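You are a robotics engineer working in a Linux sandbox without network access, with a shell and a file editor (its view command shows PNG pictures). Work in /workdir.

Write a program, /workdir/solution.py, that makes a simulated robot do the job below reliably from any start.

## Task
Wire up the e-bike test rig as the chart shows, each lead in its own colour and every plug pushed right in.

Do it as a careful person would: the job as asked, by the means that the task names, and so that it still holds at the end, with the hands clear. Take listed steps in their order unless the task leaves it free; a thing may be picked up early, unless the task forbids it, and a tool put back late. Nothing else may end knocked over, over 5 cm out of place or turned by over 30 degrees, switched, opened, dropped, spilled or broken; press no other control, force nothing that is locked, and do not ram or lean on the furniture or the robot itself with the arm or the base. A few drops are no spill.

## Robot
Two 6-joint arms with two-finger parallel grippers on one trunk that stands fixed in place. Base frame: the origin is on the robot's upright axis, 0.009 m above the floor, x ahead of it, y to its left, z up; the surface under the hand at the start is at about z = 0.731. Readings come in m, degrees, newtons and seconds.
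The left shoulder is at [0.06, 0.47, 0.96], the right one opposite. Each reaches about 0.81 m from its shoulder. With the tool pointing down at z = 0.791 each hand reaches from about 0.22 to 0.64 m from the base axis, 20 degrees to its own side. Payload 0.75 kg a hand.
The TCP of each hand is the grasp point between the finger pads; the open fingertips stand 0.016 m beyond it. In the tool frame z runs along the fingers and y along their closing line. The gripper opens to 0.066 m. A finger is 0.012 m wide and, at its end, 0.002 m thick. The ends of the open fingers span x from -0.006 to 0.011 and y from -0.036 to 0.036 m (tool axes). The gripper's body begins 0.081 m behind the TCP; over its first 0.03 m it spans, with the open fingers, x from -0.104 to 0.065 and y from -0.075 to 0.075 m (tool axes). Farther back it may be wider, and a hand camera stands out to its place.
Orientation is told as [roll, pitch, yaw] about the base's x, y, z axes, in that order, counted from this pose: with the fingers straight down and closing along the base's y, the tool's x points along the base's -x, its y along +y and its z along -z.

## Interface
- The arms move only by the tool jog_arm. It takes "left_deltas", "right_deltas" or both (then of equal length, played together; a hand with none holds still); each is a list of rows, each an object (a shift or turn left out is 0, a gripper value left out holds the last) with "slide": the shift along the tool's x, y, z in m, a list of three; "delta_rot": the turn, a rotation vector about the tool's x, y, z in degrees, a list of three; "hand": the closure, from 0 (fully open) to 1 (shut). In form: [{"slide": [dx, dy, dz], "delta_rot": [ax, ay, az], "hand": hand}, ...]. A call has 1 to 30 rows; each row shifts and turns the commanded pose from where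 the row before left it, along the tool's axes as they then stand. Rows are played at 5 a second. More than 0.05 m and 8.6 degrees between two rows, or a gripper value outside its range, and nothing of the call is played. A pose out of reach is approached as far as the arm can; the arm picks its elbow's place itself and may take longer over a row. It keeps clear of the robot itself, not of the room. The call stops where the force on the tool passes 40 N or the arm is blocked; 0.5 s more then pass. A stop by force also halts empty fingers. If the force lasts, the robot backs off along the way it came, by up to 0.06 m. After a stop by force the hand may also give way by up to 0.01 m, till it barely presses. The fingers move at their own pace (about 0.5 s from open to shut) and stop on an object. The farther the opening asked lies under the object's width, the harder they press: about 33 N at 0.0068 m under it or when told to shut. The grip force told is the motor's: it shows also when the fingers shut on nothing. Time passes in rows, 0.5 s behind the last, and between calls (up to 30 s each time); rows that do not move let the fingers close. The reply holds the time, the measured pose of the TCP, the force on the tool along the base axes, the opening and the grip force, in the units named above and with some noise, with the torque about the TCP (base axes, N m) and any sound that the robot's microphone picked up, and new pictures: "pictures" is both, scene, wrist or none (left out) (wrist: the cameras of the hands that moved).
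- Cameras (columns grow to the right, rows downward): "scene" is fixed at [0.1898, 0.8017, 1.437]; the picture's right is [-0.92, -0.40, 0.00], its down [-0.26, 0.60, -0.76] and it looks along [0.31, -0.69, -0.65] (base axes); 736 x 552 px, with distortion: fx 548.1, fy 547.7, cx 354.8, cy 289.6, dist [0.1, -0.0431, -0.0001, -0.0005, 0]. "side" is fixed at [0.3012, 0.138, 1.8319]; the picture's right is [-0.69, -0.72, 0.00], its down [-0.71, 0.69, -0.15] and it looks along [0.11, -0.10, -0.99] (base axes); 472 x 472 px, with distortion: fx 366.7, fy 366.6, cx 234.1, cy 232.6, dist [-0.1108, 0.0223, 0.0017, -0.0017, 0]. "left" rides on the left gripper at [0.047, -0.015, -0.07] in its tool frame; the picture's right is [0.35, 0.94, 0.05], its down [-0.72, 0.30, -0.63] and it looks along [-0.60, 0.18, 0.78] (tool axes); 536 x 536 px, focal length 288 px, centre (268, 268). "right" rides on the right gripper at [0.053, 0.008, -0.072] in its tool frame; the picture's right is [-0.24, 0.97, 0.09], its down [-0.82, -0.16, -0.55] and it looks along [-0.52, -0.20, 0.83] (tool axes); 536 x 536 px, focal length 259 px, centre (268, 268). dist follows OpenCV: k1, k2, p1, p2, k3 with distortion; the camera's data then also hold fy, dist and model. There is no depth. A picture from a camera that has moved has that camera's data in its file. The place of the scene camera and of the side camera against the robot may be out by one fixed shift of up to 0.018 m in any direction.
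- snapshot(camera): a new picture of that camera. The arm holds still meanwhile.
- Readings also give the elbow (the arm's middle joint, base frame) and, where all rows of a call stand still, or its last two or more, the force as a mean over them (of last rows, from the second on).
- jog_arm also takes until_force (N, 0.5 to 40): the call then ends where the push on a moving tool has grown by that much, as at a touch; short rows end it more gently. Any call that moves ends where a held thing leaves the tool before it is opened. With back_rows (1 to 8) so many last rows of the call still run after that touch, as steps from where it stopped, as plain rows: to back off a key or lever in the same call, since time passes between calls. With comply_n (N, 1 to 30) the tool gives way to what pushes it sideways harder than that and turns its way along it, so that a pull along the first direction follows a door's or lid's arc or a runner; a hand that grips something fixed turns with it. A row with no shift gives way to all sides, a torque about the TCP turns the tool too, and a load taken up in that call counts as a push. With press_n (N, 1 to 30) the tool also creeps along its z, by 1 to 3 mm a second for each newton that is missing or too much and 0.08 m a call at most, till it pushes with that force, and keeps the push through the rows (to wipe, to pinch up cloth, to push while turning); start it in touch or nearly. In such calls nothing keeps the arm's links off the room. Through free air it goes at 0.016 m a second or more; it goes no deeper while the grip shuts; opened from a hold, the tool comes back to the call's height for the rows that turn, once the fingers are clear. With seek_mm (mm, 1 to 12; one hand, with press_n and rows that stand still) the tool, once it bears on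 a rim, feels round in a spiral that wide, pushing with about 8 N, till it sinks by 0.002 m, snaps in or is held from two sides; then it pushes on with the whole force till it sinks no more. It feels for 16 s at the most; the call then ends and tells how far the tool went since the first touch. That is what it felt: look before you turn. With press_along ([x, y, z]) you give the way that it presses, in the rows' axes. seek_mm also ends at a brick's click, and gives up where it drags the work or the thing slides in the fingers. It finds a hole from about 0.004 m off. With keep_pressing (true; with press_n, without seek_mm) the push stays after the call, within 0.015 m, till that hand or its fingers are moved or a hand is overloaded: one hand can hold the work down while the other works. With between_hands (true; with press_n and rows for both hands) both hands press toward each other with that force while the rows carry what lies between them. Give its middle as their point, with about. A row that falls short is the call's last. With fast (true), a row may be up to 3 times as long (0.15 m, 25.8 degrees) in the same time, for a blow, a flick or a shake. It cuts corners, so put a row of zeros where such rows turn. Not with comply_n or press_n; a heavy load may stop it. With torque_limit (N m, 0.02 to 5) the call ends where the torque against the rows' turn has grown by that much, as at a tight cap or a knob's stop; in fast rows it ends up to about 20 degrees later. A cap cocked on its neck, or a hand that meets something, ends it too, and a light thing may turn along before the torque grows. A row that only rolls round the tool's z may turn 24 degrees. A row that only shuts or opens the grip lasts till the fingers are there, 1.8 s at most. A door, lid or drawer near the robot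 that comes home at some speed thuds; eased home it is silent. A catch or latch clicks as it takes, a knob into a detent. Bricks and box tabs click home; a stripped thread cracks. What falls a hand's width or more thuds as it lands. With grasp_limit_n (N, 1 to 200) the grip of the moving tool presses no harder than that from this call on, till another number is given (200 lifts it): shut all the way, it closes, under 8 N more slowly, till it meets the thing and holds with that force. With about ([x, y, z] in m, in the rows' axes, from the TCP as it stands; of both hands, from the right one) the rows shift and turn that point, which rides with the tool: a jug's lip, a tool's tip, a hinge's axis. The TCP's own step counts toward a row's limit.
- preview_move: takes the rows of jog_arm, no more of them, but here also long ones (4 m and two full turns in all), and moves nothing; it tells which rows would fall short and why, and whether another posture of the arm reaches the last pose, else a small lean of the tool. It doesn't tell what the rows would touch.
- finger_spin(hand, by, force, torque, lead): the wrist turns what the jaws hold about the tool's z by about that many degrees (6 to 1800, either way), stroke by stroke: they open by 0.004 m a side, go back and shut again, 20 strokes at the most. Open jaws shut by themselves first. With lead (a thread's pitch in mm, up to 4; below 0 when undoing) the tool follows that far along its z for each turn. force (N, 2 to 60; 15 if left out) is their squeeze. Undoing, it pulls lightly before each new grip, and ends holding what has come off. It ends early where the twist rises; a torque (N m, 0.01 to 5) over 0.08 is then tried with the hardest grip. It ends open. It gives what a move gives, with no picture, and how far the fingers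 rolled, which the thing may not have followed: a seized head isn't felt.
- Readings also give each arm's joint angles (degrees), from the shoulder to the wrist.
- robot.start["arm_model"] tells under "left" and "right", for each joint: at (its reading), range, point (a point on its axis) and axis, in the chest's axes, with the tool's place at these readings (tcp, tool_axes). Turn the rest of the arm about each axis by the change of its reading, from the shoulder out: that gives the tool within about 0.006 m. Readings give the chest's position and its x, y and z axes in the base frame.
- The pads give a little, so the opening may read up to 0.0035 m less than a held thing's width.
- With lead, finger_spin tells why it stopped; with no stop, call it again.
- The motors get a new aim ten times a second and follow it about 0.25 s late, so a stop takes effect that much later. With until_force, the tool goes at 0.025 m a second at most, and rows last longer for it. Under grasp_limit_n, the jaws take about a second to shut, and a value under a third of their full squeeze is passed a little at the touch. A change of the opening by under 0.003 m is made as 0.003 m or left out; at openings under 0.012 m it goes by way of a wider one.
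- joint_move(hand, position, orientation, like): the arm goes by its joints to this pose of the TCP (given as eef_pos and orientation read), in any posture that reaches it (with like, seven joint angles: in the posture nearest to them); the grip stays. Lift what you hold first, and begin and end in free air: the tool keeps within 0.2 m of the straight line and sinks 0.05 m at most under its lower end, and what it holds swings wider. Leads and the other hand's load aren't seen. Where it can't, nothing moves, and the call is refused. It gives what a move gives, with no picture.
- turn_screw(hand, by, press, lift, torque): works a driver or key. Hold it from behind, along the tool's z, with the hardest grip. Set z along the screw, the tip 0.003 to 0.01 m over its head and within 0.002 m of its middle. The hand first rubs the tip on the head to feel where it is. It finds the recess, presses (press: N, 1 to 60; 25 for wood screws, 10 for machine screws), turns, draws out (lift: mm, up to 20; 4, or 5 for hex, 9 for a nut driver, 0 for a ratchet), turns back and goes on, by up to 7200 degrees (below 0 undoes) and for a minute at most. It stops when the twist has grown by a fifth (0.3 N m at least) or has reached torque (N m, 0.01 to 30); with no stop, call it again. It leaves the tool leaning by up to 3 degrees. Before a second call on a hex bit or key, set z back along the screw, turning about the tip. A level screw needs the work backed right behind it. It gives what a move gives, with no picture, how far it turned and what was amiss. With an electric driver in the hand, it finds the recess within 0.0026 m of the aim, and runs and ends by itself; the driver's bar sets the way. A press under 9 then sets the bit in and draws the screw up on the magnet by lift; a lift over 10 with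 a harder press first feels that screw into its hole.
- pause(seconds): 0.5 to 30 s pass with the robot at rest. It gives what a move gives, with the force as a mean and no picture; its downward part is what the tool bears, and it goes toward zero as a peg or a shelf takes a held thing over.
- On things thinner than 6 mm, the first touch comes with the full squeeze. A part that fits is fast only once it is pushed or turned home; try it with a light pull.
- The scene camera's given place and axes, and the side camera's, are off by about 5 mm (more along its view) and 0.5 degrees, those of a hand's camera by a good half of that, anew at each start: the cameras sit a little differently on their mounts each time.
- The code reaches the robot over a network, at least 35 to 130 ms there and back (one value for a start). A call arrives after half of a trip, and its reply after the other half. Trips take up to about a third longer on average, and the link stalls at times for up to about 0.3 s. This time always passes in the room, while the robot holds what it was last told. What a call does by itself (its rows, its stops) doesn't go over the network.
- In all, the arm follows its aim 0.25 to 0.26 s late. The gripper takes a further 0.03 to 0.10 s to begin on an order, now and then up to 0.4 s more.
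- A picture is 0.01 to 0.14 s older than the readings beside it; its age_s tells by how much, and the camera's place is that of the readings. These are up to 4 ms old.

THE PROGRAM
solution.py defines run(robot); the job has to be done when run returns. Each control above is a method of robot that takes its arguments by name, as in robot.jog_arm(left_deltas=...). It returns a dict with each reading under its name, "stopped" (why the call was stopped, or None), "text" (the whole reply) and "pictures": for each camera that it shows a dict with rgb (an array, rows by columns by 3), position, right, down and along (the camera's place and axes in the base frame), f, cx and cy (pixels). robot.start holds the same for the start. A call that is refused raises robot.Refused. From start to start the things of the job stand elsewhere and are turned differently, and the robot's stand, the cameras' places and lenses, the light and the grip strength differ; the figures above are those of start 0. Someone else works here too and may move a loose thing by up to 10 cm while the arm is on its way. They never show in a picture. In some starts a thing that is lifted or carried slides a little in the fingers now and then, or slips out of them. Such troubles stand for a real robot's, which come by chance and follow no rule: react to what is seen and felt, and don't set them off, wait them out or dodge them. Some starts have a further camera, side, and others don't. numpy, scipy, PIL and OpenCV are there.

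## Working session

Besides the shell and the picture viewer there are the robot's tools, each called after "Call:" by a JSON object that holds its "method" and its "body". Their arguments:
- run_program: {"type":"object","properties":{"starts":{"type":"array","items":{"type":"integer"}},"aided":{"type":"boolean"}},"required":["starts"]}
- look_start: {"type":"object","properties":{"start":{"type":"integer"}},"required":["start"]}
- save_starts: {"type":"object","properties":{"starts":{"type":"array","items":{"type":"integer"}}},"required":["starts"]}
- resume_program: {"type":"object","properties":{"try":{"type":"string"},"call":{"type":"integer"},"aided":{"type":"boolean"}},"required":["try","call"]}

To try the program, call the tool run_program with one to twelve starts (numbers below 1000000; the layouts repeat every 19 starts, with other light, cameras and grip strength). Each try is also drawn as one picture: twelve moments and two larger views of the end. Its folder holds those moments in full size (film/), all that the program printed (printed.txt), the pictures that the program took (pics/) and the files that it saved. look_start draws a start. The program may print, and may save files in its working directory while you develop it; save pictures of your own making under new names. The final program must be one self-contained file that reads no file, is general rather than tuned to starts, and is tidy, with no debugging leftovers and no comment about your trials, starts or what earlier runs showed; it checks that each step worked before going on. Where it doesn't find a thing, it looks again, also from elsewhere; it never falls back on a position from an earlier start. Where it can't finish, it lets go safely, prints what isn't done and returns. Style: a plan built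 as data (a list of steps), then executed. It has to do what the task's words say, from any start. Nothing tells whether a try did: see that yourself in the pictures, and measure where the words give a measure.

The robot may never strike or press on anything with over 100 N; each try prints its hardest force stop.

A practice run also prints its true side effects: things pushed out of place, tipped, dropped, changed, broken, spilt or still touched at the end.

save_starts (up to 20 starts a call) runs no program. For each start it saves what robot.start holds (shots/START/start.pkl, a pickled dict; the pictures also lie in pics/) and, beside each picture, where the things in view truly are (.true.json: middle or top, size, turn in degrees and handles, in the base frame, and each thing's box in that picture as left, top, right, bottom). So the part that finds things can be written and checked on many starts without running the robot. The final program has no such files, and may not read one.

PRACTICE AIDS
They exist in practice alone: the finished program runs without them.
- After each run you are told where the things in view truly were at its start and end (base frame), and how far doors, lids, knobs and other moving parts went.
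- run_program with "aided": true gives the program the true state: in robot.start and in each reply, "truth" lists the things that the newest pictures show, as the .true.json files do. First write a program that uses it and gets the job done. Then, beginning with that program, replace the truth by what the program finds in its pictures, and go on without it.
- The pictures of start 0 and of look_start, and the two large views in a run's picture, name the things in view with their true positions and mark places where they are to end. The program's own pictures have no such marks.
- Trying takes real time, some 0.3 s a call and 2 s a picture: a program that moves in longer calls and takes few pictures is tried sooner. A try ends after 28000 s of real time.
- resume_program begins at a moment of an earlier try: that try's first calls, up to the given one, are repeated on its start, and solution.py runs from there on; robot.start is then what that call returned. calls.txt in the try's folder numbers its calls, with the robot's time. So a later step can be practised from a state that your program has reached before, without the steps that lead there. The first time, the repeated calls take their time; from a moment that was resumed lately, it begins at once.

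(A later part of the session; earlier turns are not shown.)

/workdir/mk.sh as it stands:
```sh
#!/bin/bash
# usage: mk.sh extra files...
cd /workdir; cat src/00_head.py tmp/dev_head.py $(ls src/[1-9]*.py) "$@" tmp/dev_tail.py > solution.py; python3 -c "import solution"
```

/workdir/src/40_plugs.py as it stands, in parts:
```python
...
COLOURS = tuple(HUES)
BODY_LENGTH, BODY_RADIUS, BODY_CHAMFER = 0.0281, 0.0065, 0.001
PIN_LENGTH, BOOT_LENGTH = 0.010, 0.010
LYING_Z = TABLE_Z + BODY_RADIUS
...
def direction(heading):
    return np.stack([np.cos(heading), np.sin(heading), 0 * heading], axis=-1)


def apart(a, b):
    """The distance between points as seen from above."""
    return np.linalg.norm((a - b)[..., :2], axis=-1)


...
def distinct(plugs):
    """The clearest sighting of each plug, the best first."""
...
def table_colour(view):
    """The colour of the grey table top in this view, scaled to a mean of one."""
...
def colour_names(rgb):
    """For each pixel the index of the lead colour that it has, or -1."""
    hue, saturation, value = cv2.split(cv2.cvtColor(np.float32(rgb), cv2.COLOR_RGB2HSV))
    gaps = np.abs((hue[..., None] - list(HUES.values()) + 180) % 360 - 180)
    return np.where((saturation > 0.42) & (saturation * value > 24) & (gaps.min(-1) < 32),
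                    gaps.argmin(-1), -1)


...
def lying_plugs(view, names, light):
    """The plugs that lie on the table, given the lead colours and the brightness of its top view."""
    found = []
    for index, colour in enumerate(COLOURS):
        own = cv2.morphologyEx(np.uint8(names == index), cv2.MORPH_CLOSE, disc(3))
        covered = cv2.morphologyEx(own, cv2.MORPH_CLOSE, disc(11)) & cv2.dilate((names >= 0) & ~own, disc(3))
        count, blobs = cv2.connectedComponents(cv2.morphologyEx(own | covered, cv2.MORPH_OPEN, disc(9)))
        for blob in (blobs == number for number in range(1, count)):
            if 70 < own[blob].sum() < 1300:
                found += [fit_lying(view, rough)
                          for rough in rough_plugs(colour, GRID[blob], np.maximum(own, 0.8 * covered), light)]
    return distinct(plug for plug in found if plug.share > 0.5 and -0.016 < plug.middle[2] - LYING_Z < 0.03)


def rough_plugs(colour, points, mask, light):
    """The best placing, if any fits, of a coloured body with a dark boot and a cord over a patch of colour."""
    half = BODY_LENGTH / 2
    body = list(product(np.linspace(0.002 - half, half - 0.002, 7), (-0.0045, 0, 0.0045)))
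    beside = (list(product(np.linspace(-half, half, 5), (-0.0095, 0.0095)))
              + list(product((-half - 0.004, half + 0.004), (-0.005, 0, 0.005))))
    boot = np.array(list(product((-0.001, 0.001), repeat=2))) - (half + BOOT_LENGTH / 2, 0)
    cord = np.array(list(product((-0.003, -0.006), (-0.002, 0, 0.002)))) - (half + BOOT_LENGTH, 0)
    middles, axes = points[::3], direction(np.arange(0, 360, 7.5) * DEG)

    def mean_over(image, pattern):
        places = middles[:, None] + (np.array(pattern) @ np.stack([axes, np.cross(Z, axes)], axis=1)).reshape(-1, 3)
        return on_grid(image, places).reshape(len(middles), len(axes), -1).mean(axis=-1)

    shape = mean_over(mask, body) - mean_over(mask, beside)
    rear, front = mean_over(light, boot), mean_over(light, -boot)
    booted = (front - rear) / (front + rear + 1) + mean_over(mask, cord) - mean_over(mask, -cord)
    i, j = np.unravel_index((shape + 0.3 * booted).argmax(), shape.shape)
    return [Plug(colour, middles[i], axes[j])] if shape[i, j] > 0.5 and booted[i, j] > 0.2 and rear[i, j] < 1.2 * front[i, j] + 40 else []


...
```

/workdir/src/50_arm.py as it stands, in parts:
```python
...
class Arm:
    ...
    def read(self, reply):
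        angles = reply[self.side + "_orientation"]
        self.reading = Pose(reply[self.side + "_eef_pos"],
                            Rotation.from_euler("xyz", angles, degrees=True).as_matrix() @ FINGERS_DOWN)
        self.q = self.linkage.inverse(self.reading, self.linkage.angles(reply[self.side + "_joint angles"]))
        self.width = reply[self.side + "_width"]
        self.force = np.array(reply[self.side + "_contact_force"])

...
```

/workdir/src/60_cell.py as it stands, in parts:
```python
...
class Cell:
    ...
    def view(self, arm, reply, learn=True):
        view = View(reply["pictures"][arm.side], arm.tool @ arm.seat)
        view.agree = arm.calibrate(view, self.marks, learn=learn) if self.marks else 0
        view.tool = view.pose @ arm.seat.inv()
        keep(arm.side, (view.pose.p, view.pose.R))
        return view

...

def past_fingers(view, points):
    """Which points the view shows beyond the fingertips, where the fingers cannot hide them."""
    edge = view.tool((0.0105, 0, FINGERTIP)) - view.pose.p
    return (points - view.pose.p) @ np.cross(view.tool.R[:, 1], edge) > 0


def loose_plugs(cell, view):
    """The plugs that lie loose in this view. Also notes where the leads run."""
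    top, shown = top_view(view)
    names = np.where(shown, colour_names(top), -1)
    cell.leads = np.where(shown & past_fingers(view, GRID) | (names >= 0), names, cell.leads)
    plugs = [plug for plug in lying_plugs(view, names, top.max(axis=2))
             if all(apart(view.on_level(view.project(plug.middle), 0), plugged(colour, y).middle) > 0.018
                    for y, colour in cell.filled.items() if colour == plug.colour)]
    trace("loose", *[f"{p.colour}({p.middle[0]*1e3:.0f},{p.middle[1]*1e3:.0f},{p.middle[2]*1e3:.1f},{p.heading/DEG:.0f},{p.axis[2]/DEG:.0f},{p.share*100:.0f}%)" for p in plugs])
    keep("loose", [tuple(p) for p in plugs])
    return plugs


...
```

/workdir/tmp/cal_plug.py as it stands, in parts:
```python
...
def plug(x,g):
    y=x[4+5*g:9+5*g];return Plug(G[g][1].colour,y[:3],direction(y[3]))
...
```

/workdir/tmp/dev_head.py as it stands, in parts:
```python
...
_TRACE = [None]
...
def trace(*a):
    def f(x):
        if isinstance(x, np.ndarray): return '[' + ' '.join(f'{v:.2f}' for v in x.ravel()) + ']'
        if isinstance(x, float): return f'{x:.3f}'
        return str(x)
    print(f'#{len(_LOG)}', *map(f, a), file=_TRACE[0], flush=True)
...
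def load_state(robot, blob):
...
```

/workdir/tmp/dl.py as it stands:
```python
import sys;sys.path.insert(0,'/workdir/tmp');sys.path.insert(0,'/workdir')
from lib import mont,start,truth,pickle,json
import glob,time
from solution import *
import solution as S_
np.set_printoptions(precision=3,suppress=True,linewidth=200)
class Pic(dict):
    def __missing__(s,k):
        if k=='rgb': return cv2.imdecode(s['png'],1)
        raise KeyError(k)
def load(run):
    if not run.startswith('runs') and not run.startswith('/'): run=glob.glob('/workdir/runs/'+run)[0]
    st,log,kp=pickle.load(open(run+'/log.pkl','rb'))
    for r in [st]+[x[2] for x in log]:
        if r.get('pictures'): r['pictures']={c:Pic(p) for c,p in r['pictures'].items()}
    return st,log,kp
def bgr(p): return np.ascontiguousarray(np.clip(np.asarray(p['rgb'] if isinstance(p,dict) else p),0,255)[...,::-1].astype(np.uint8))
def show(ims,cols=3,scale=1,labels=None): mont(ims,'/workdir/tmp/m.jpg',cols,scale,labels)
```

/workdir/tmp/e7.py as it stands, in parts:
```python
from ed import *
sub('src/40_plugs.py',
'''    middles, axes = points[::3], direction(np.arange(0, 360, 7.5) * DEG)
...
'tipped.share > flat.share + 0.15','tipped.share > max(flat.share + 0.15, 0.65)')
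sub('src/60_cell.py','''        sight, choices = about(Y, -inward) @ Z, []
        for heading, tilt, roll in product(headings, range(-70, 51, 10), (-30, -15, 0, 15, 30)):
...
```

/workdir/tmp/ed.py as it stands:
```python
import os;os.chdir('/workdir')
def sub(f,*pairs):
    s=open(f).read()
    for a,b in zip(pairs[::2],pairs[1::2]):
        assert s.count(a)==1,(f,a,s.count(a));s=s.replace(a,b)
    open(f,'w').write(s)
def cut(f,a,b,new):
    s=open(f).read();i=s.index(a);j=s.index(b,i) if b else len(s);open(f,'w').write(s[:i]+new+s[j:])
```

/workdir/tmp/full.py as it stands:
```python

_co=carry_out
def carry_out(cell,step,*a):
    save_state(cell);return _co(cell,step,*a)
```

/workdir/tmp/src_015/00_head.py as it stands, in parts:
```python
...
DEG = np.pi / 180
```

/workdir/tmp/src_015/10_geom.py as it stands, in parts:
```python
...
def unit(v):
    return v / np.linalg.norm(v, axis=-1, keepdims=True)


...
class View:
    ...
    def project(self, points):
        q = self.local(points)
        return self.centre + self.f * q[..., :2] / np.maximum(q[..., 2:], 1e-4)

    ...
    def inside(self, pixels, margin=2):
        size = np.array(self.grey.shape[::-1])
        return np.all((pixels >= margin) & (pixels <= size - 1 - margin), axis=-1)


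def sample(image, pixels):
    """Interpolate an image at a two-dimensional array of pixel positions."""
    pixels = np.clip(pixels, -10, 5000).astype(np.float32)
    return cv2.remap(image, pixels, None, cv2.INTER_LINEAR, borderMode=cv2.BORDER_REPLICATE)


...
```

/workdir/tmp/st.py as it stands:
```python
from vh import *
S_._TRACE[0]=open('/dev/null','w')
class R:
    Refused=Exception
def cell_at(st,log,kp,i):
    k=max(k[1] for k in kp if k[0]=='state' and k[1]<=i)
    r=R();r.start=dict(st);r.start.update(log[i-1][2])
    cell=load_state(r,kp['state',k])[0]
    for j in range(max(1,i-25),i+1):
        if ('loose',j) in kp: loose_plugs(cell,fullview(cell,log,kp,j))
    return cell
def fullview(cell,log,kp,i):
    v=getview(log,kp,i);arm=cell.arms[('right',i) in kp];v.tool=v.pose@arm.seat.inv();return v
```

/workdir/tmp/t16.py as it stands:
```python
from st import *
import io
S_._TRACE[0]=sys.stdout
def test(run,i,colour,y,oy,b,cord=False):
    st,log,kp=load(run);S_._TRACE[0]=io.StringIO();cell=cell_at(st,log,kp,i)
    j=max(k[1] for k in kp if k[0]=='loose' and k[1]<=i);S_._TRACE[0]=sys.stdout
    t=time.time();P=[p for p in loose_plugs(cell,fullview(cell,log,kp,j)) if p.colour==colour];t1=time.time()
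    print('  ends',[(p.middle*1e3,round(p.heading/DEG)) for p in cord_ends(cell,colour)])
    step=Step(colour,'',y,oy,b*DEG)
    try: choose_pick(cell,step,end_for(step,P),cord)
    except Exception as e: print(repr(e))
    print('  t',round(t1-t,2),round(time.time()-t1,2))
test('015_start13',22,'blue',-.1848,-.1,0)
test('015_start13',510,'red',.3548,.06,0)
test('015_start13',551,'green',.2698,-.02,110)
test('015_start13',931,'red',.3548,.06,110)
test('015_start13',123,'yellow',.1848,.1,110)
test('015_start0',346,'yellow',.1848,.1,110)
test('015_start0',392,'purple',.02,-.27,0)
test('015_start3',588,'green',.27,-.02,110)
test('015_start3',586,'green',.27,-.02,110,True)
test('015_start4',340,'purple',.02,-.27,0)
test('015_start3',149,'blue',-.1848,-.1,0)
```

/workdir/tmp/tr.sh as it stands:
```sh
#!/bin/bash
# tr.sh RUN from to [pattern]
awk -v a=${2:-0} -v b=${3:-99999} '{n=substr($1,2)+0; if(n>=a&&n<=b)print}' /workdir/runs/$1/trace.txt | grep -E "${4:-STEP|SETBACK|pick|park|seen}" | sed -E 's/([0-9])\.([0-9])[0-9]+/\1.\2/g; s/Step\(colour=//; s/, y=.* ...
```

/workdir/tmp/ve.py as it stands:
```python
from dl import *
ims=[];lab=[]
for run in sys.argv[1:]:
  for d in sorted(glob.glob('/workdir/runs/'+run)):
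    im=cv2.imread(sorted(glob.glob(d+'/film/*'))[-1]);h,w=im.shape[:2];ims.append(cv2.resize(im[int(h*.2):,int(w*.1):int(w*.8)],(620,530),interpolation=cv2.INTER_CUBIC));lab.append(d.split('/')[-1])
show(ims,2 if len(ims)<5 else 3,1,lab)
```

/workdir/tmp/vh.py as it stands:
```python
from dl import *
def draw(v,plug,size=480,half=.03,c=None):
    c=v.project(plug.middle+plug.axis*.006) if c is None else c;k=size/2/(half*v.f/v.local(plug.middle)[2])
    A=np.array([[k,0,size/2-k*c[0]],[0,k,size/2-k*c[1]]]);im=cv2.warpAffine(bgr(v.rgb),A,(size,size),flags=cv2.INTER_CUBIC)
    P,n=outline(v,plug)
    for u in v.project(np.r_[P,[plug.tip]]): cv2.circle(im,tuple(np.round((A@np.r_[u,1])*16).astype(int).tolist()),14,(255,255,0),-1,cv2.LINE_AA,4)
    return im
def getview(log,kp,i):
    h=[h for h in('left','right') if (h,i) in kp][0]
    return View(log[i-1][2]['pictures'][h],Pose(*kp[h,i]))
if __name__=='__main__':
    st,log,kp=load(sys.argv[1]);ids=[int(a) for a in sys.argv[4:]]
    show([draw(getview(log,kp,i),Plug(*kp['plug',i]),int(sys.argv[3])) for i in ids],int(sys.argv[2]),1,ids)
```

View /workdir/tmp/m.jpg

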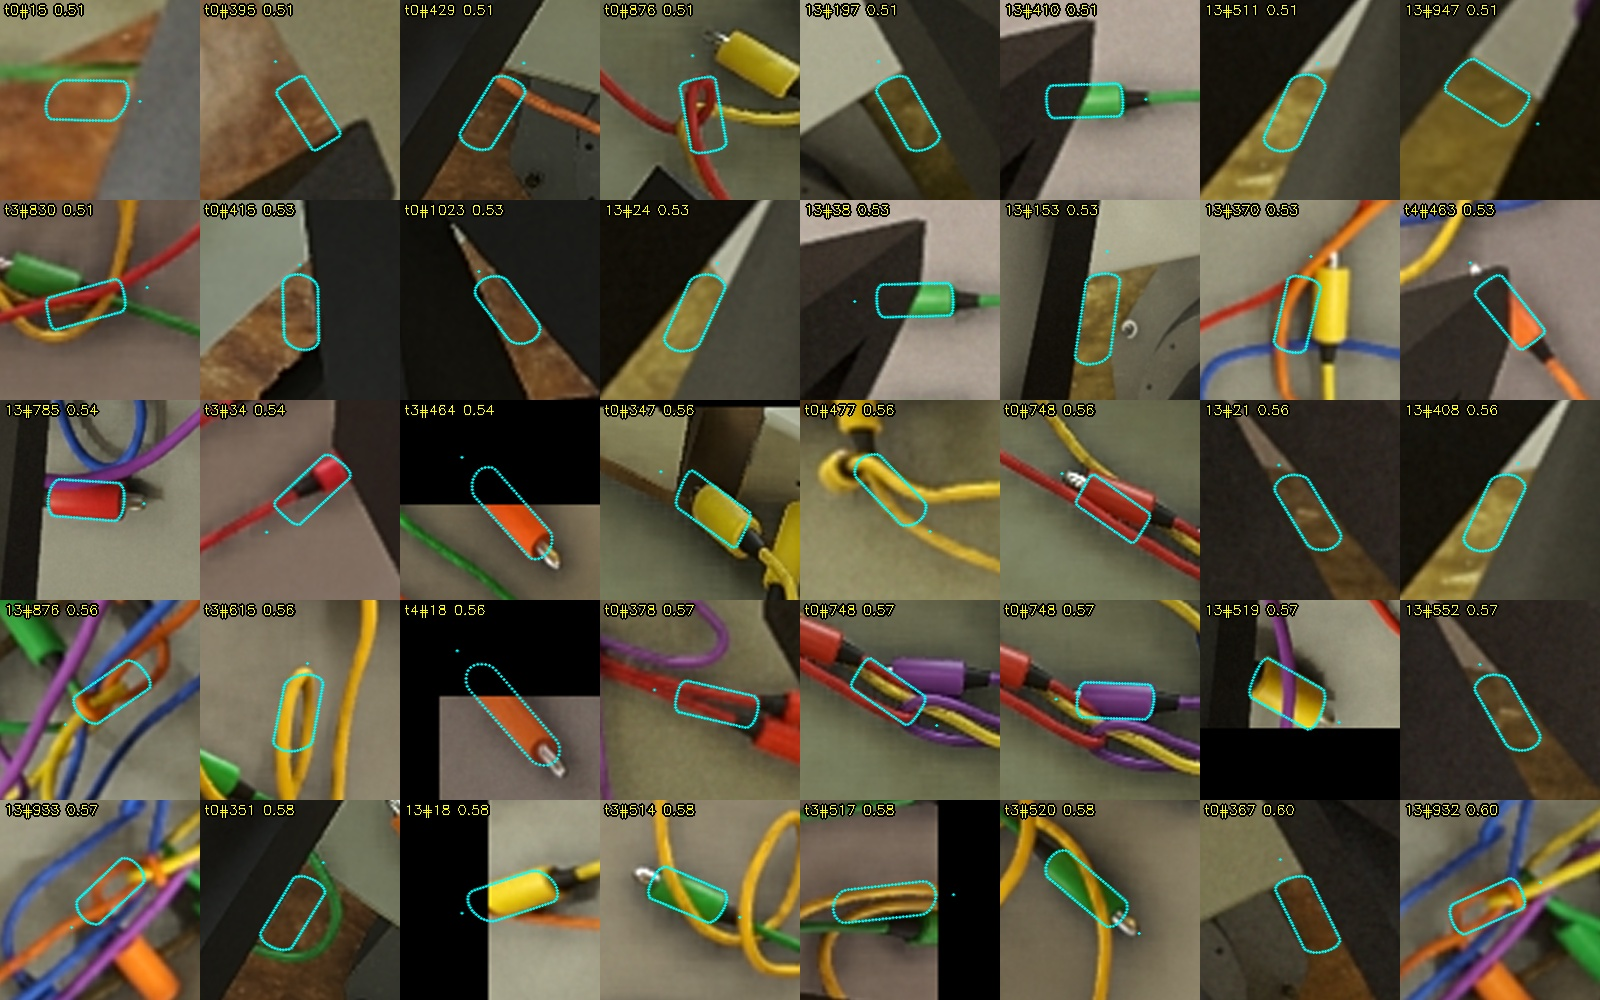

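```bash
cd /workdir/tmp; cat > e8.py <<'E'
from ed import *
sub('src/40_plugs.py',
'''    return distinct(plug for plug in found if plug.share > 0.5 and -0.016 < plug.middle[2] - LYING_Z < 0.03)
''','''    dark = 0.5 * np.percentile(view.rgb.max(axis=2), 75)
    return distinct(plug for plug in found if plug.share > 0.5 and plausible(view, plug, dark))


def plausible(view, plug, dark):
    """Whether the fitted plug has a solid body and a boot, and is not cut off by a finger or the picture's edge."""
    def colours(points):
        rgb = sample(view.rgb, view.project(plug.middle + points)[None]) / table_colour(view)
        return colour_names(rgb), rgb.max(axis=2) < dark

    own, half = COLOURS.index(plug.colour), BODY_LENGTH / 2
    axes = np.array([plug.axis, unit(np.cross(plug.axis, plug.middle - view.pose.p))])
    ring = np.clip(0.022 * direction(np.arange(24) * 15 * DEG)[:, :2], (-0.02, -0.012), (0.02, 0.012)) @ axes
    body, _ = colours(np.array(list(product(np.linspace(-0.8, 0.8, 7) * half, np.linspace(-0.004, 0.004, 5)))) @ axes)
    boot, black = colours(np.outer(half + np.linspace(0.3, 0.7, 3) * BOOT_LENGTH, -plug.axis))
    around, shaded = colours(ring)
    return (-0.016 < plug.middle[2] - LYING_Z < 0.03 and np.mean(body == own) > 0.5 and np.mean(body >= 0) > 0.8
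            and np.any((boot != own) & (black | (boot >= 0))) and np.mean(shaded & (around < 0)) < 0.2
            and view.inside(view.project(plug.middle + ring)).all())
''',' and rear[i, j] < 1.2 * front[i, j] + 40','')
E
python3 e8.py; cd ..; ./mk.sh tmp/full.py; cd tmp; cat > t20.py <<'E'
from st import *
out=[];n=0;pl=S_.plausible;S_.plausible=lambda v,p,d:-0.016 < p.middle[2] - LYING_Z < 0.03
for run in sys.argv[1:]:
 for d in sorted(glob.glob('/workdir/runs/'+run)):
  st,log,kp=load(d);ids=[k[1] for k in kp if k[0]=='loose'];seen=[]
  k0=min(k[1] for k in kp if k[0]=='state')
  for i in ids:
    k=max([k[1] for k in kp if k[0]=='state' and k[1]<=i] or [k0])
    r=R();r.start=dict(st);cell=load_state(r,kp['state',k])[0];v=fullview(cell,log,kp,i)
    for p in loose_plugs(cell,v):
        n+=1;ok=pl(v,p,0.5 * np.percentile(v.rgb.max(axis=2), 75))
        if (p.share<.75 or not ok) and all(apart(p.middle,o.middle)>.015 or p.axis@o.axis<.8 or k!=ok for o,k in seen):
            seen.append((p,ok));out.append((p.share,draw(v,p,160,.04),f'{d[-2:]}#{i} {p.share:.2f}',ok))
out.sort(key=lambda o:o[0]);A=[o for o in out if o[3]];B=[o for o in out if not o[3]][::-1];print(n,len(A),len(B))
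out=A[:30]+B[:30]
show([o[1] for o in out],10,1,[o[2] for o in out])
E
time python3 t20.py '015*'
```

```text
1749 17 138
real	3m6.878s
user	2m57.642s
sys	0m4.715s
```

View /workdir/tmp/m.jpg

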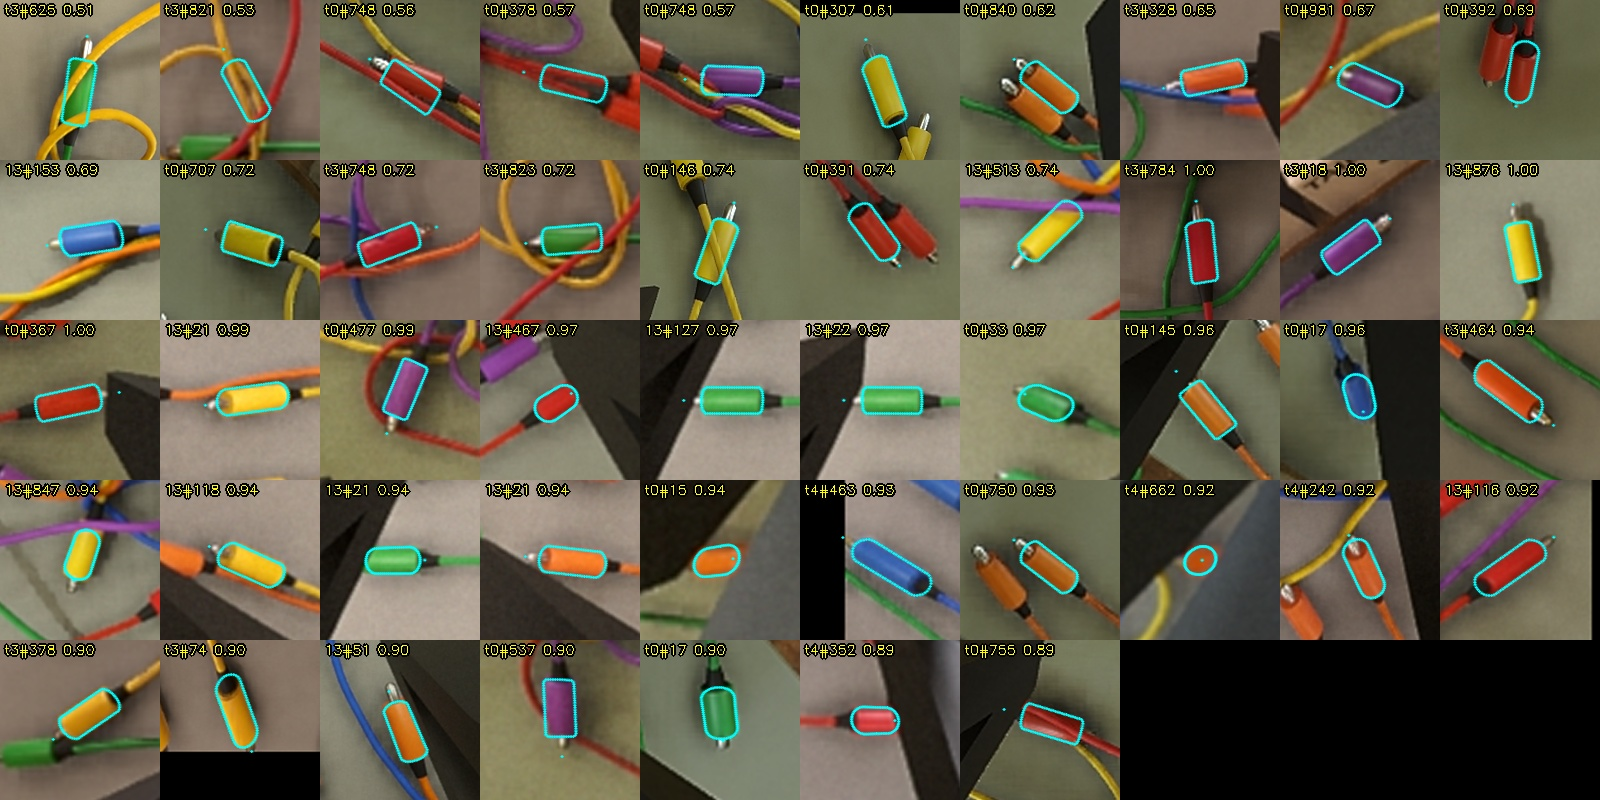

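```bash
cd /workdir/tmp; cat > e9.py <<'E'
from ed import *
cut('src/40_plugs.py','''    dark = 0.5 * np.percentile''','def rough_plugs','''    return distinct(plug for plug in found
                    if plug.share > 0.5 and -0.016 < plug.middle[2] - LYING_Z < 0.03
                    and (plug.share > 0.85 and abs(plug.axis[2]) < 0.05 or plausible(view, plug)))


def plausible(view, plug):
    """Whether the fitted plug has a solid body and a boot, and is not cut off by a finger or the picture's edge."""
    def colours(points):
        rgb = sample(view.rgb, view.project(plug.middle + points)[None]) / table_colour(view)
        return colour_names(rgb), rgb.max(axis=2)

    own, half = COLOURS.index(plug.colour), BODY_LENGTH / 2
    axes = np.array([plug.axis, unit(np.cross(plug.axis, plug.middle - view.pose.p))])
    ring = np.clip(0.022 * direction(np.arange(24) * 15 * DEG)[:, :2], (-0.02, -0.012), (0.02, 0.012)) @ axes
    body, _ = colours(np.array(list(product(np.linspace(-0.8, 0.8, 7) * half, np.linspace(-0.004, 0.004, 5)))) @ axes)
    boot, boot_light = colours(np.outer(half + np.linspace(0.3, 0.9, 4) * BOOT_LENGTH, -plug.axis))
    around, light = colours(ring)
    fingers = (around < 0) & (light < 0.42 * np.percentile(view.rgb.max(axis=2), 75))
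    return (np.mean(body == own) > 0.5 and np.mean(body >= 0) > 0.8
            and np.any((boot != own) & ((boot_light < 0.7 * np.median(light)) | (boot >= 0)))
            and fingers.mean() < 0.2 and view.inside(view.project(plug.middle + ring)).all())


''')
E
python3 e9.py; cd ..; ./mk.sh tmp/full.py; cd tmp; sed -i 's/^out=\[\];n=0;pl=.*/out=[];n=0;pl=S_.plausible;S_.plausible=lambda v,p:True/; s/ok=pl(v,p,.*/ok=p.share>.85 and abs(p.axis[2])<.05 or pl(v,p)/' t20.py; (python3 t16.py > t16.out 2>&1 &) ; time python3 t20.py '015*'; grep -v loose t16.out | cut -c1-150
```

```text
1749 19 123
  ends [(array([-101.446,  340.02 ,  -28.5  ]), 85)]
#0 pick 27.115 right [-52.80 335.85 -31.87] 94.804 [25.00 -28.00 -90.00] False [34.61 53.55 54.46 14.59 38.63 108.00]
  t 0.64 1.01
  ends [(array([-183.12 , -316.472,  -28.5  ]), -65)]
#0 pick 27.881 right [-187.33 -308.05 -30.31] -82.328 [25.00 0.00 -3.00] False [2.87 19.61 113.26 -31.00 52.76 -70.86]
  t 0.4 14.4
  ends [(array([-169.229,  155.162,  -28.5  ]), -124)]
#0 pick 15.173 right [-248.85 350.02 -33.00] 102.716 [37.00 0.00 -3.00] True [46.15 50.88 60.32 -139.96 -50.76 -73.73]
  t 0.83 10.7
  ends [(array([-201.401,   43.471,  -28.5  ]), -136)]
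Setback('no hand can take the plug where it lies')
  t 0.81 11.82
  ends [(array([-96.938, -87.217, -28.5  ]), -9)]
#0 pick 5.049 right [-176.52 57.83 -28.59] 79.542 [37.00 0.00 -3.00] True [15.31 24.63 110.23 -123.54 -39.16 -103.27]
  t 0.37 0.42
  ends [(array([-54.204, -21.147, -28.5  ]), -76)]
ValueError('max() iterable argument is empty')
  t 0.57 0.04
  ends [(array([-134.869,  -43.924,  -28.5  ]), 80)]
ValueError('max() iterable argument is empty')
  t 0.31 0.02
  ends [(array([-147.935,  -30.389,  -28.5  ]), -67)]
ValueError('max() iterable argument is empty')
  t 0.33 0.02
  ends [(array([-111.263,  153.055,  -28.5  ]), 98)]
ValueError('max() iterable argument is empty')
  t 0.17 0.02
  ends [(array([ -80.955, -285.908,  -28.5  ]), 79)]
#0 pick 24.788 right [-62.60 -401.54 -30.28] -108.571 [12.00 10.00 -3.00] False [38.68 41.34 74.20 -18.05 71.18 -24.50]
  t 0.22 3.84
  ends [(array([-31.969, 169.553, -28.5  ]), -6)]
#0 pick 17.084 left [-60.00 379.53 -31.89] 103.914 [25.00 -10.00 -3.00] False [-36.70 44.96 69.67 20.10 80.65 28.12]
  t 0.25 3.79
real	2m41.884s
user	2m35.191s
sys	0m2.866s
```

View /workdir/tmp/m.jpg

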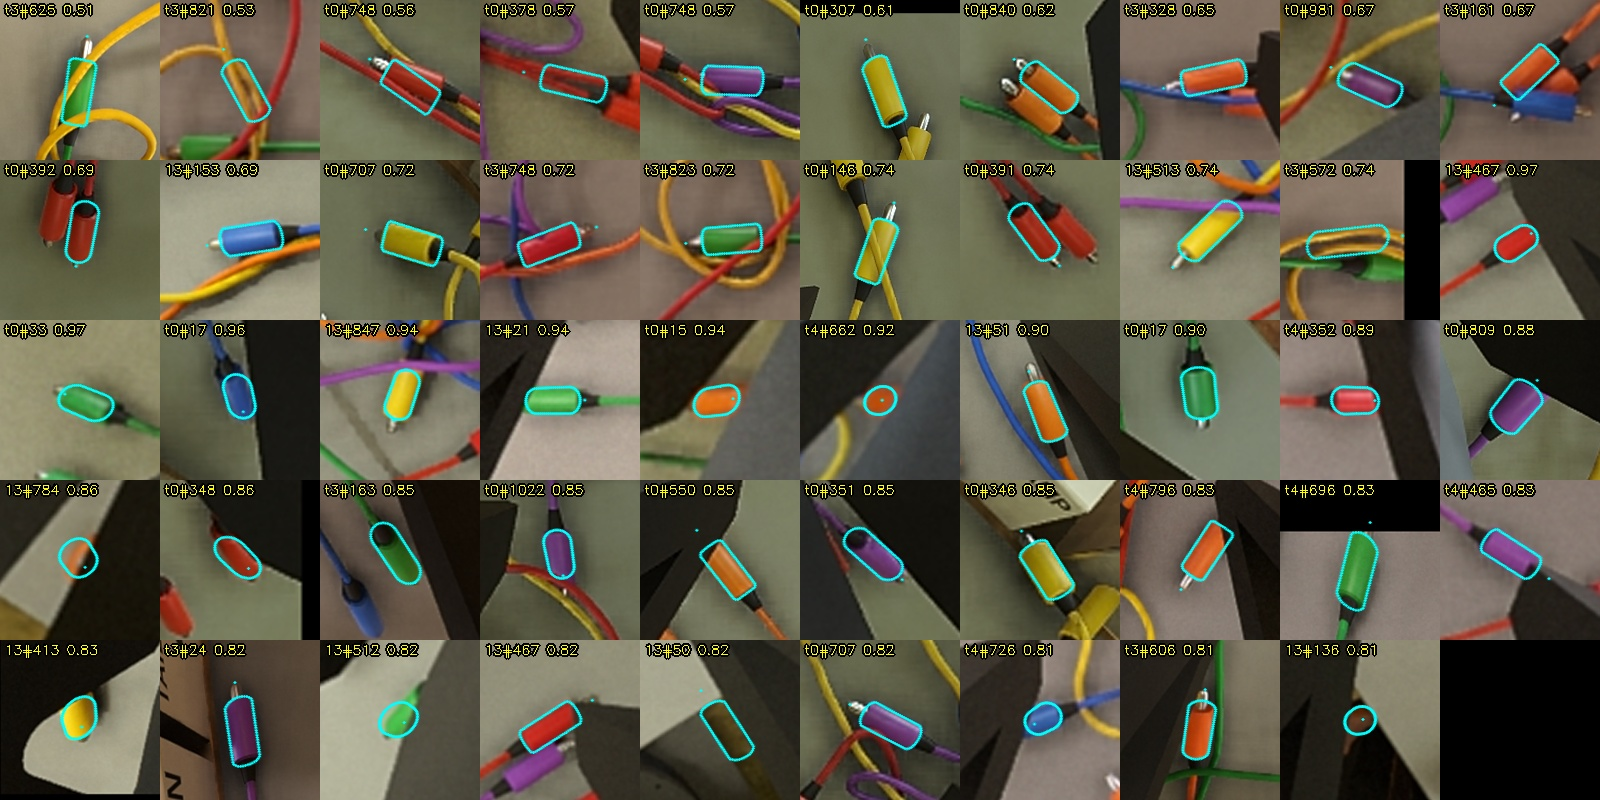

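```bash
cd /workdir/tmp; cat > e10.py <<'E'
from ed import *
s=open('src/60_cell.py').read();i=s.index('def past_fingers');j=s.index('def loose_plugs');pf=s[i:j]
cut('src/60_cell.py','def past_fingers','def loose_plugs','')
sub('src/40_plugs.py','def plausible(',pf+'def plausible(',
'''    fingers = (around < 0) & (light < 0.42 * np.percentile(view.rgb.max(axis=2), 75))
''','''    dark = (around < 0) & (light < 0.42 * np.percentile(view.rgb.max(axis=2), 75))
''','and fingers.mean() < 0.2 and view.inside','and np.mean(dark & ~past_fingers(view, plug.middle + ring)) < 0.2\n            and view.inside')
E
python3 e10.py; cd ..; ./mk.sh tmp/full.py; cd tmp; cat > t21.py <<'E'
exec(open('t16.py').read().split("test('015")[0])
test('015_start0',346,'yellow',.1848,.1,110)
test('015_start0',392,'purple',.02,-.27,0)
S_.plausible=lambda v,p:True
test('015_start0',392,'purple',.02,-.27,0)
E
python3 t21.py; rm -rf src_020; cp -r ../src src_020
```

```text
#0 loose green(-215,303,-30.1,62,0,97%) orange(-214,102,-28.5,75,-0,93%) orange(-260,114,-29.1,75,0,92%) red(-204,-224,-29.4,-108,0,89%) red(-161,-231,-28.7,-107,0,86%) yellow(1,118,-26.1,79,-0,85%)
  ends [(array([-54.204, -21.147, -28.5  ]), -76)]
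#0 pick 15.881 left [1.40 118.38 -26.11] 79.274 [35.00 -10.00 -60.00] False [-46.41 46.72 71.21 38.00 61.78 64.06]
  t 0.43 0.45
#0 loose red(-208,-210,-30.0,-99,0,69%)
  ends [(array([-134.869,  -43.924,  -28.5  ]), 80)]
ValueError('max() iterable argument is empty')
  t 0.33 0.02
#0 loose red(-208,-210,-30.0,-99,0,69%)
  ends [(array([-134.869,  -43.924,  -28.5  ]), 80)]
ValueError('max() iterable argument is empty')
  t 0.31 0.03
```

Call:
{"method": "run_program", "body": {"starts": [38,20,0,7]}}

```text
start 38: the program ran to its end; ended at 796 s after 626 calls; force stops 0; side effects: none; picture: runs/020_start38/film.png
truly, at the start (base frame, m): yellow lead middle [0.545, 0.291, 0.761]; yellow plug middle [0.55, 0.417, 0.751], turned -4.0 degrees; yellow plug middle [0.598, 0.398, 0.751], turned -26.0 degrees; red lead middle [0.49, 0.181, 0.75]; red plug middle [0.419, 0.075, 0.752], turned 156.0 degrees; red plug middle [0.464, 0.063, 0.752], turned 158.0 degrees; purple lead middle [0.531, 0.13, 0.75]; purple plug middle [0.499, 0.01, 0.752], turned 173.0 degrees; purple plug middle [0.548, 0.005, 0.752], turned -1.0 degrees; green lead middle [0.392, 0.614, 0.745]; green plug middle [0.432, 0.733, 0.751], turned -30.0 degrees; green plug middle [0.473, 0.709, 0.751], turned -30.0 degrees; orange lead middle [0.405, 0.398, 0.748]; orange plug middle [0.42, 0.522, 0.752], turned -18.0 degrees; orange plug middle [0.465, 0.507, 0.752], turned -14.0 degrees; blue lead middle [0.557, 0.637, 0.748]
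truly, at the end (base frame, m): yellow lead middle [0.599, 0.462, 0.768]; yellow plug middle [0.669, 0.581, 0.779], turned 87.0 degrees; yellow plug middle [0.665, 0.496, 0.779], turned -88.0 degrees; red lead middle [0.589, 0.23, 0.773]; red plug middle [0.644, 0.043, 0.779], turned 86.0 degrees; red plug middle [0.658, 0.337, 0.779], turned -88.0 degrees; purple lead middle [0.56, 0.275, 0.762]; purple plug middle [0.647, 0.128, 0.779], turned 90.0 degrees; purple plug middle [0.661, 0.417, 0.779], turned -131.0 degrees; green lead middle [0.571, 0.525, 0.764]; green plug middle [0.673, 0.666, 0.779], turned -103.0 degrees; green plug middle [0.659, 0.377, 0.78], turned -102.0 degrees; orange lead middle [0.599, 0.608, 0.773]; orange plug middle [0.663, 0.457, 0.78], turned 91.0 degrees; orange plug middle [0.677, 0.752, 0.78], turned 131.0 degrees; blue lead middle [0.555, 0.296, 0.762]
12 of 12 plugs are right in.
real 1327 cpu 48 pics 118

start 20: the program ran to its end; ended at 1123 s after 573 calls; force stops 0; side effects: none; picture: runs/020_start20/film.png
truly, at the start (base frame, m): yellow lead middle [0.453, 0.178, 0.757]; yellow plug middle [0.461, 0.299, 0.755], turned -12.0 degrees; yellow plug middle [0.508, 0.288, 0.755], turned -12.0 degrees; red lead middle [0.485, 0.1, 0.753]; red plug middle [0.475, -0.015, 0.755], turned -161.0 degrees; red plug middle [0.526, -0.025, 0.755], turned -170.0 degrees; purple lead middle [0.51, -0.066, 0.755]; purple plug middle [0.518, -0.19, 0.755], turned 16.0 degrees; purple plug middle [0.565, -0.177, 0.755], turned 15.0 degrees; green lead middle [0.398, 0.478, 0.752]; green plug middle [0.325, 0.58, 0.755], turned 26.0 degrees; green plug middle [0.368, 0.6, 0.755], turned 25.0 degrees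; orange lead middle [0.48, 0.097, 0.753]; orange plug middle [0.402, 0.198, 0.755], turned 25.0 degrees; orange plug middle [0.447, 0.214, 0.755], turned -155.0 degrees; blue lead middle [0.506, 0.463, 0.752]
truly, at the end (base frame, m): yellow lead middle [0.479, 0.363, 0.765]; yellow plug middle [0.592, 0.416, 0.783], turned -72.0 degrees; yellow plug middle [0.603, 0.331, 0.782], turned 0.0 degrees; red lead middle [0.501, 0.428, 0.766]; red plug middle [0.608, 0.292, 0.783], turned 99.0 degrees; red plug middle [0.573, 0.584, 0.783], turned 89.0 degrees; purple lead middle [0.503, 0.223, 0.769]; purple plug middle [0.459, 0.09, 0.755], turned 157.0 degrees; purple plug middle [0.612, 0.251, 0.783], turned -92.0 degrees; green lead middle [0.505, 0.343, 0.771]; green plug middle [0.583, 0.5, 0.783], turned 129.0 degrees; green plug middle [0.618, 0.212, 0.783], turned -80.0 degrees; orange lead middle [0.514, 0.213, 0.763]; orange plug middle [0.581, 0.318, 0.755], turned 152.0 degrees; orange plug middle [0.623, 0.173, 0.783], turned 92.0 degrees; blue lead middle [0.512, 0.082, 0.767]
Not done: purple lead to TAIL LAMP (no hand can take the plug where it lies).
Not done: orange lead to THROTTLE (no hand can take the plug where it lies).
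10 of 12 plugs are right in.
real 1609 cpu 293 pics 164

start 0: the program ran to its end; ended at 1027 s after 761 calls; force stops 1, the hardest at 40 N; side effects: none; picture: runs/020_start0/film.png
truly, at the start (base frame, m): yellow lead middle [0.431, -0.004, 0.747]; yellow plug middle [0.436, 0.122, 0.737], turned -4.0 degrees; yellow plug middle [0.484, 0.103, 0.737], turned -26.0 degrees; red lead middle [0.376, -0.114, 0.736]; red plug middle [0.305, -0.22, 0.737], turned 156.0 degrees; red plug middle [0.35, -0.232, 0.737], turned 158.0 degrees; purple lead middle [0.417, -0.165, 0.736]; purple plug middle [0.385, -0.285, 0.737], turned 173.0 degrees; purple plug middle [0.435, -0.29, 0.737], turned -1.0 degrees; green lead middle [0.279, 0.319, 0.731]; green plug middle [0.318, 0.438, 0.737], turned -30.0 degrees; green plug middle [0.359, 0.414, 0.737], turned -30.0 degrees; orange lead middle [0.291, 0.103, 0.734]; orange plug middle [0.306, 0.227, 0.737], turned -18.0 degrees; orange plug middle [0.352, 0.212, 0.737], turned -14.0 degrees; blue lead middle [0.443, 0.342, 0.734]
truly, at the end (base frame, m): yellow lead middle [0.513, 0.184, 0.758]; yellow plug middle [0.555, 0.286, 0.764], turned -86.0 degrees; yellow plug middle [0.551, 0.202, 0.764], turned 34.0 degrees; red lead middle [0.535, 0.274, 0.765]; red plug middle [0.563, 0.455, 0.765], turned 93.0 degrees; red plug middle [0.549, 0.162, 0.766], turned 91.0 degrees; purple lead middle [0.516, 0.022, 0.761]; purple plug middle [0.547, 0.122, 0.764], turned 91.0 degrees; green lead middle [0.458, 0.231, 0.749]; green plug middle [0.559, 0.371, 0.766], turned -164.0 degrees; green plug middle [0.546, 0.082, 0.765], turned -95.0 degrees; orange lead middle [0.443, -0.101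, 0.754]; orange plug middle [0.544, 0.042, 0.766], turned -99.0 degrees; orange plug middle [0.53, -0.252, 0.765], turned -96.0 degrees; blue lead middle [0.423, -0.021, 0.746]; blue plug middle [0.542, 0.002, 0.765], turned -90.0 degrees
12 of 12 plugs are right in.
real 2045 cpu 82 pics 150

start 7: the program ran to its end; ended at 948 s after 640 calls; force stops 1, the hardest at 40 N; side effects: none; picture: runs/020_start7/film.png
truly, at the start (base frame, m): yellow lead middle [0.482, -0.117, 0.749]; yellow plug middle [0.461, 0.006, 0.752], turned -7.0 degrees; yellow plug middle [0.494, 0.004, 0.751], turned 1.0 degrees; red lead middle [0.297, -0.15, 0.748]; red plug middle [0.306, -0.274, 0.751], turned 15.0 degrees; red plug middle [0.352, -0.262, 0.751], turned -166.0 degrees; purple lead middle [0.465, -0.203, 0.749]; purple plug middle [0.439, -0.32, 0.751], turned 3.0 degrees; purple plug middle [0.487, -0.33, 0.751], turned 0.0 degrees; green lead middle [0.289, 0.256, 0.748]; green plug middle [0.279, 0.381, 0.751], turned -5.0 degrees; green plug middle [0.327, 0.375, 0.751], turned -6.0 degrees; orange lead middle [0.447, 0.0, 0.748]; orange plug middle [0.389, 0.107, 0.751], turned 14.0 degrees; orange plug middle [0.433, 0.127, 0.751], turned -162.0 degrees; blue lead middle [0.382, 0.254, 0.748]
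truly, at the end (base frame, m): yellow lead middle [0.44, 0.074, 0.773]; yellow plug middle [0.516, 0.102, 0.779], turned -94.0 degrees; yellow plug middle [0.514, 0.187, 0.779], turned -110.0 degrees; red lead middle [0.42, 0.207, 0.764]; red plug middle [0.517, 0.062, 0.779], turned -40.0 degrees; red plug middle [0.51, 0.357, 0.779], turned -77.0 degrees; purple lead middle [0.427, -0.121, 0.762]; purple plug middle [0.525, -0.267, 0.779], turned -89.0 degrees; purple plug middle [0.518, 0.023, 0.778], turned -98.0 degrees; green lead middle [0.422, 0.114, 0.769]; green plug middle [0.512, 0.272, 0.78], turned -114.0 degrees; green plug middle [0.519, -0.018, 0.779], turned -90.0 degrees; orange lead middle [0.44, -0.2, 0.767]; orange plug middle [0.527, -0.352, 0.779], turned -116.0 degrees; orange plug middle [0.52, -0.057, 0.779], turned 91.0 degrees; blue lead middle [0.402, -0.141, 0.76]
12 of 12 plugs are right in.
real 1383 cpu 77 pics 138
```

```bash
cd /workdir/tmp; ./tr.sh 020_start38 0 2000 'chart|labels|STEP|SETB' 260; ls ../runs/020_start38/pics | head -12 | tr '\n' ' '
```

```text
#6 labels ['BRAKE', 'DISPLAY', 'HEADLAMP', 'HORN', 'TAIL LAMP', 'THROTTLE'] [0.4 0.9 0.3 0.9 0.4 0.9 0.4 0.9 0.4 0.9 0.4 0.9]
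#7 chart ['1', '2', '3', '4', '5', '6'] [0.7 0.9 0.6 0.9 0.7 0.9 0.5 0.9 0.7 0.8 0.8 0.9]
#7 chart ['yellow', 'orange', 'purple', 'green', 'red', 'blue'] [0.0 1.0 0.0 1.0 0.0 1.0 0.0 1.0 0.0 1.0 0.0 1.0]
#7 chart ['HEADLAMP', 'BRAKE', 'TAIL LAMP', 'DISPLAY', 'THROTTLE', 'HORN'] [0.4 0.8 0.5 0.9 0.4 0.9 0.3 0.9 0.3 0.9 0.4 0.8]
#18 STEP 'blue', 'HORN'
#55 STEP 'blue', 'controller 6'
#92 STEP 'yellow', 'controller 1'
#130 STEP 'yellow', 'HEADLAMP'
#170 STEP 'purple', 'controller 3'
#253 SETBACK the plug is not right in
#253 STEP 'purple', 'controller 3'
#282 STEP 'purple', 'TAIL LAMP'
#320 STEP 'red', 'controller 5'
#405 STEP 'red', 'THROTTLE'
#439 STEP 'green', 'controller 4'
#484 STEP 'green', 'DISPLAY'
#520 STEP 'orange', 'controller 2'
#561 STEP 'orange', 'BRAKE'
#605 STEP 'purple', 'controller 3'
000_left.json 000_left.png 000_right.json 000_right.png 000_scene.json 000_scene.png 000_side.json 000_side.png 004_left.json 004_left.png 006_left.json 006_left.png 
```

```bash
cd /workdir/tmp; python3 ve.py '020*'
```

```text
(no output)
```

View /workdir/tmp/m.jpg

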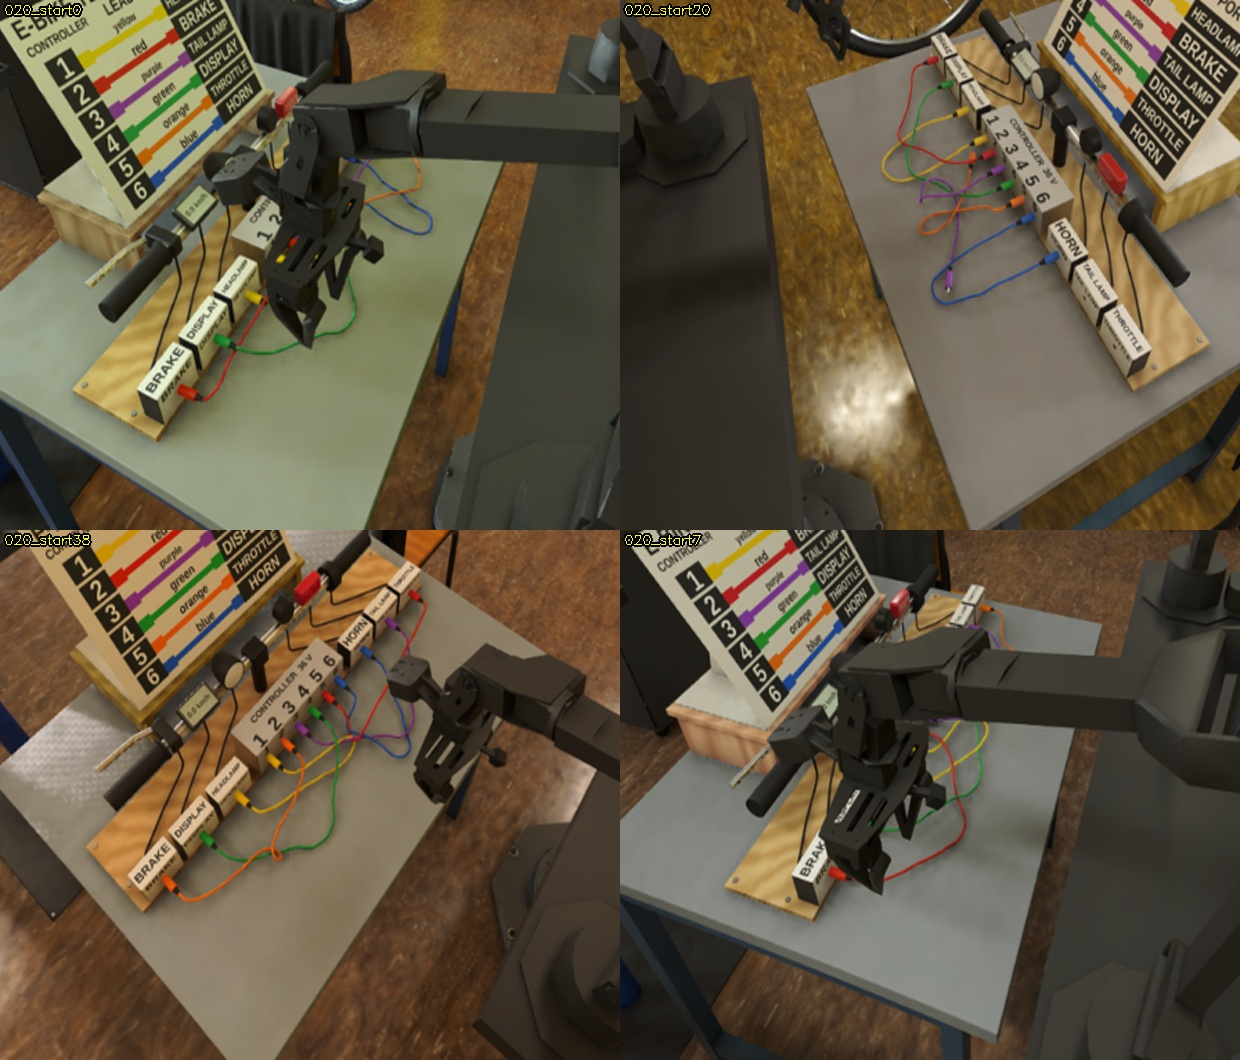

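```bash
cd /workdir; cat src/35_chart.py; sed -n '/^class Legend/,/^def /p' src/20_print.py; ls runs/020_start38/pics | sed -n 9,18p | tr '\n' ' '
```

```text
# ------------------------------------------------------ the chart and labels

CHART_UP = np.array([0.485, 0, 0.874])
CHART_MIDDLE = np.array([0.2576, 0, 0.174])
CHART_ROWS = CHART_MIDDLE + np.outer(2.5 - np.arange(6), 0.0382 * CHART_UP)
NUMBERS = tuple("123456")


class Legend:
    """Gathers evidence on which of some names stands at which of as many places."""

    def __init__(self, names):
        self.names, self.scores = tuple(names), np.zeros((len(names), len(names)))

    def add(self, scores):
        self.scores = np.maximum(self.scores, scores)

    def reading(self):
        """The names by their places, or None unless all but at most one are clear."""
        places, picks = linear_sum_assignment(self.scores, maximize=True)
        return [self.names[k] for k in picks] if np.sum(self.scores[places, picks] < 0.7) <= 1 else None


def likeness(view, marks, reach):
    """How well the best of the marks matches, within reach metres of its place."""
    matches = [find_mark(view, mark, reach * view.f / np.linalg.norm(mark.middle - view.pose.p))
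               for mark in marks]
    return max((match.score for match in matches if match), default=0)


def label_scores(view):
    return [[likeness(view, label_marks(name, y, len(name)), 0.004) for name in PORT_NAMES] for y in BLOCK_Y]


def chart_scores(view):
    """For each row of the chart: how like each number, each colour and each port name it is."""
    def column(texts, y, height):
        widths = [min(0.119, height * aspect(text)) for text in texts]
        return [[likeness(view, text_marks(text, row + y * Y, CHART_UP, width, width / aspect(text),
                                           len(text), light=True), 0.016)
                 for text, width in zip(texts, widths)] for row in CHART_ROWS]

    def bar(row):
        across, up = np.meshgrid(np.linspace(-0.04, 0.11, 30), np.linspace(-0.021, 0.01, 30))
        pixels = view.project(row + across[..., None] * Y + up[..., None] * CHART_UP)
        patch = sample(view.rgb, pixels)
        paper = np.percentile(patch, 80, axis=(0, 1)) + 1
        names = np.where(view.inside(pixels), colour_names(200 * patch / paper), -1)
        return [np.mean((names == index).sum(axis=0) >= 4) for index in range(len(HUES))]

    return column(NUMBERS, 0.159, 0.024), [bar(row) for row in CHART_ROWS], column(PORT_NAMES, -0.13, 0.02)
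004_left.json 004_left.png 006_left.json 006_left.png 007_left.json 007_left.png 009_left.json 009_left.png 010_left.json 010_left.png 
```

```bash
cd /workdir/tmp; cat > t22.py <<'E'
from vh import *
import re
S_._TRACE[0]=open('/dev/null','w')
ims=[];lab=[]
for d in sorted(glob.glob('/workdir/runs/020*')):
    ids=sorted({int(l.split()[0][1:]) for l in open(d+'/trace.txt') if ' chart ' in l})
    st,log,kp=load(d)
    for i in ids:
        v=getview(log,kp,i);ims.append(bgr(v.rgb));lab.append(d[-7:]+f'#{i}')
show(ims,2,1,lab)
E
python3 t22.py
```

```text
(no output)
```

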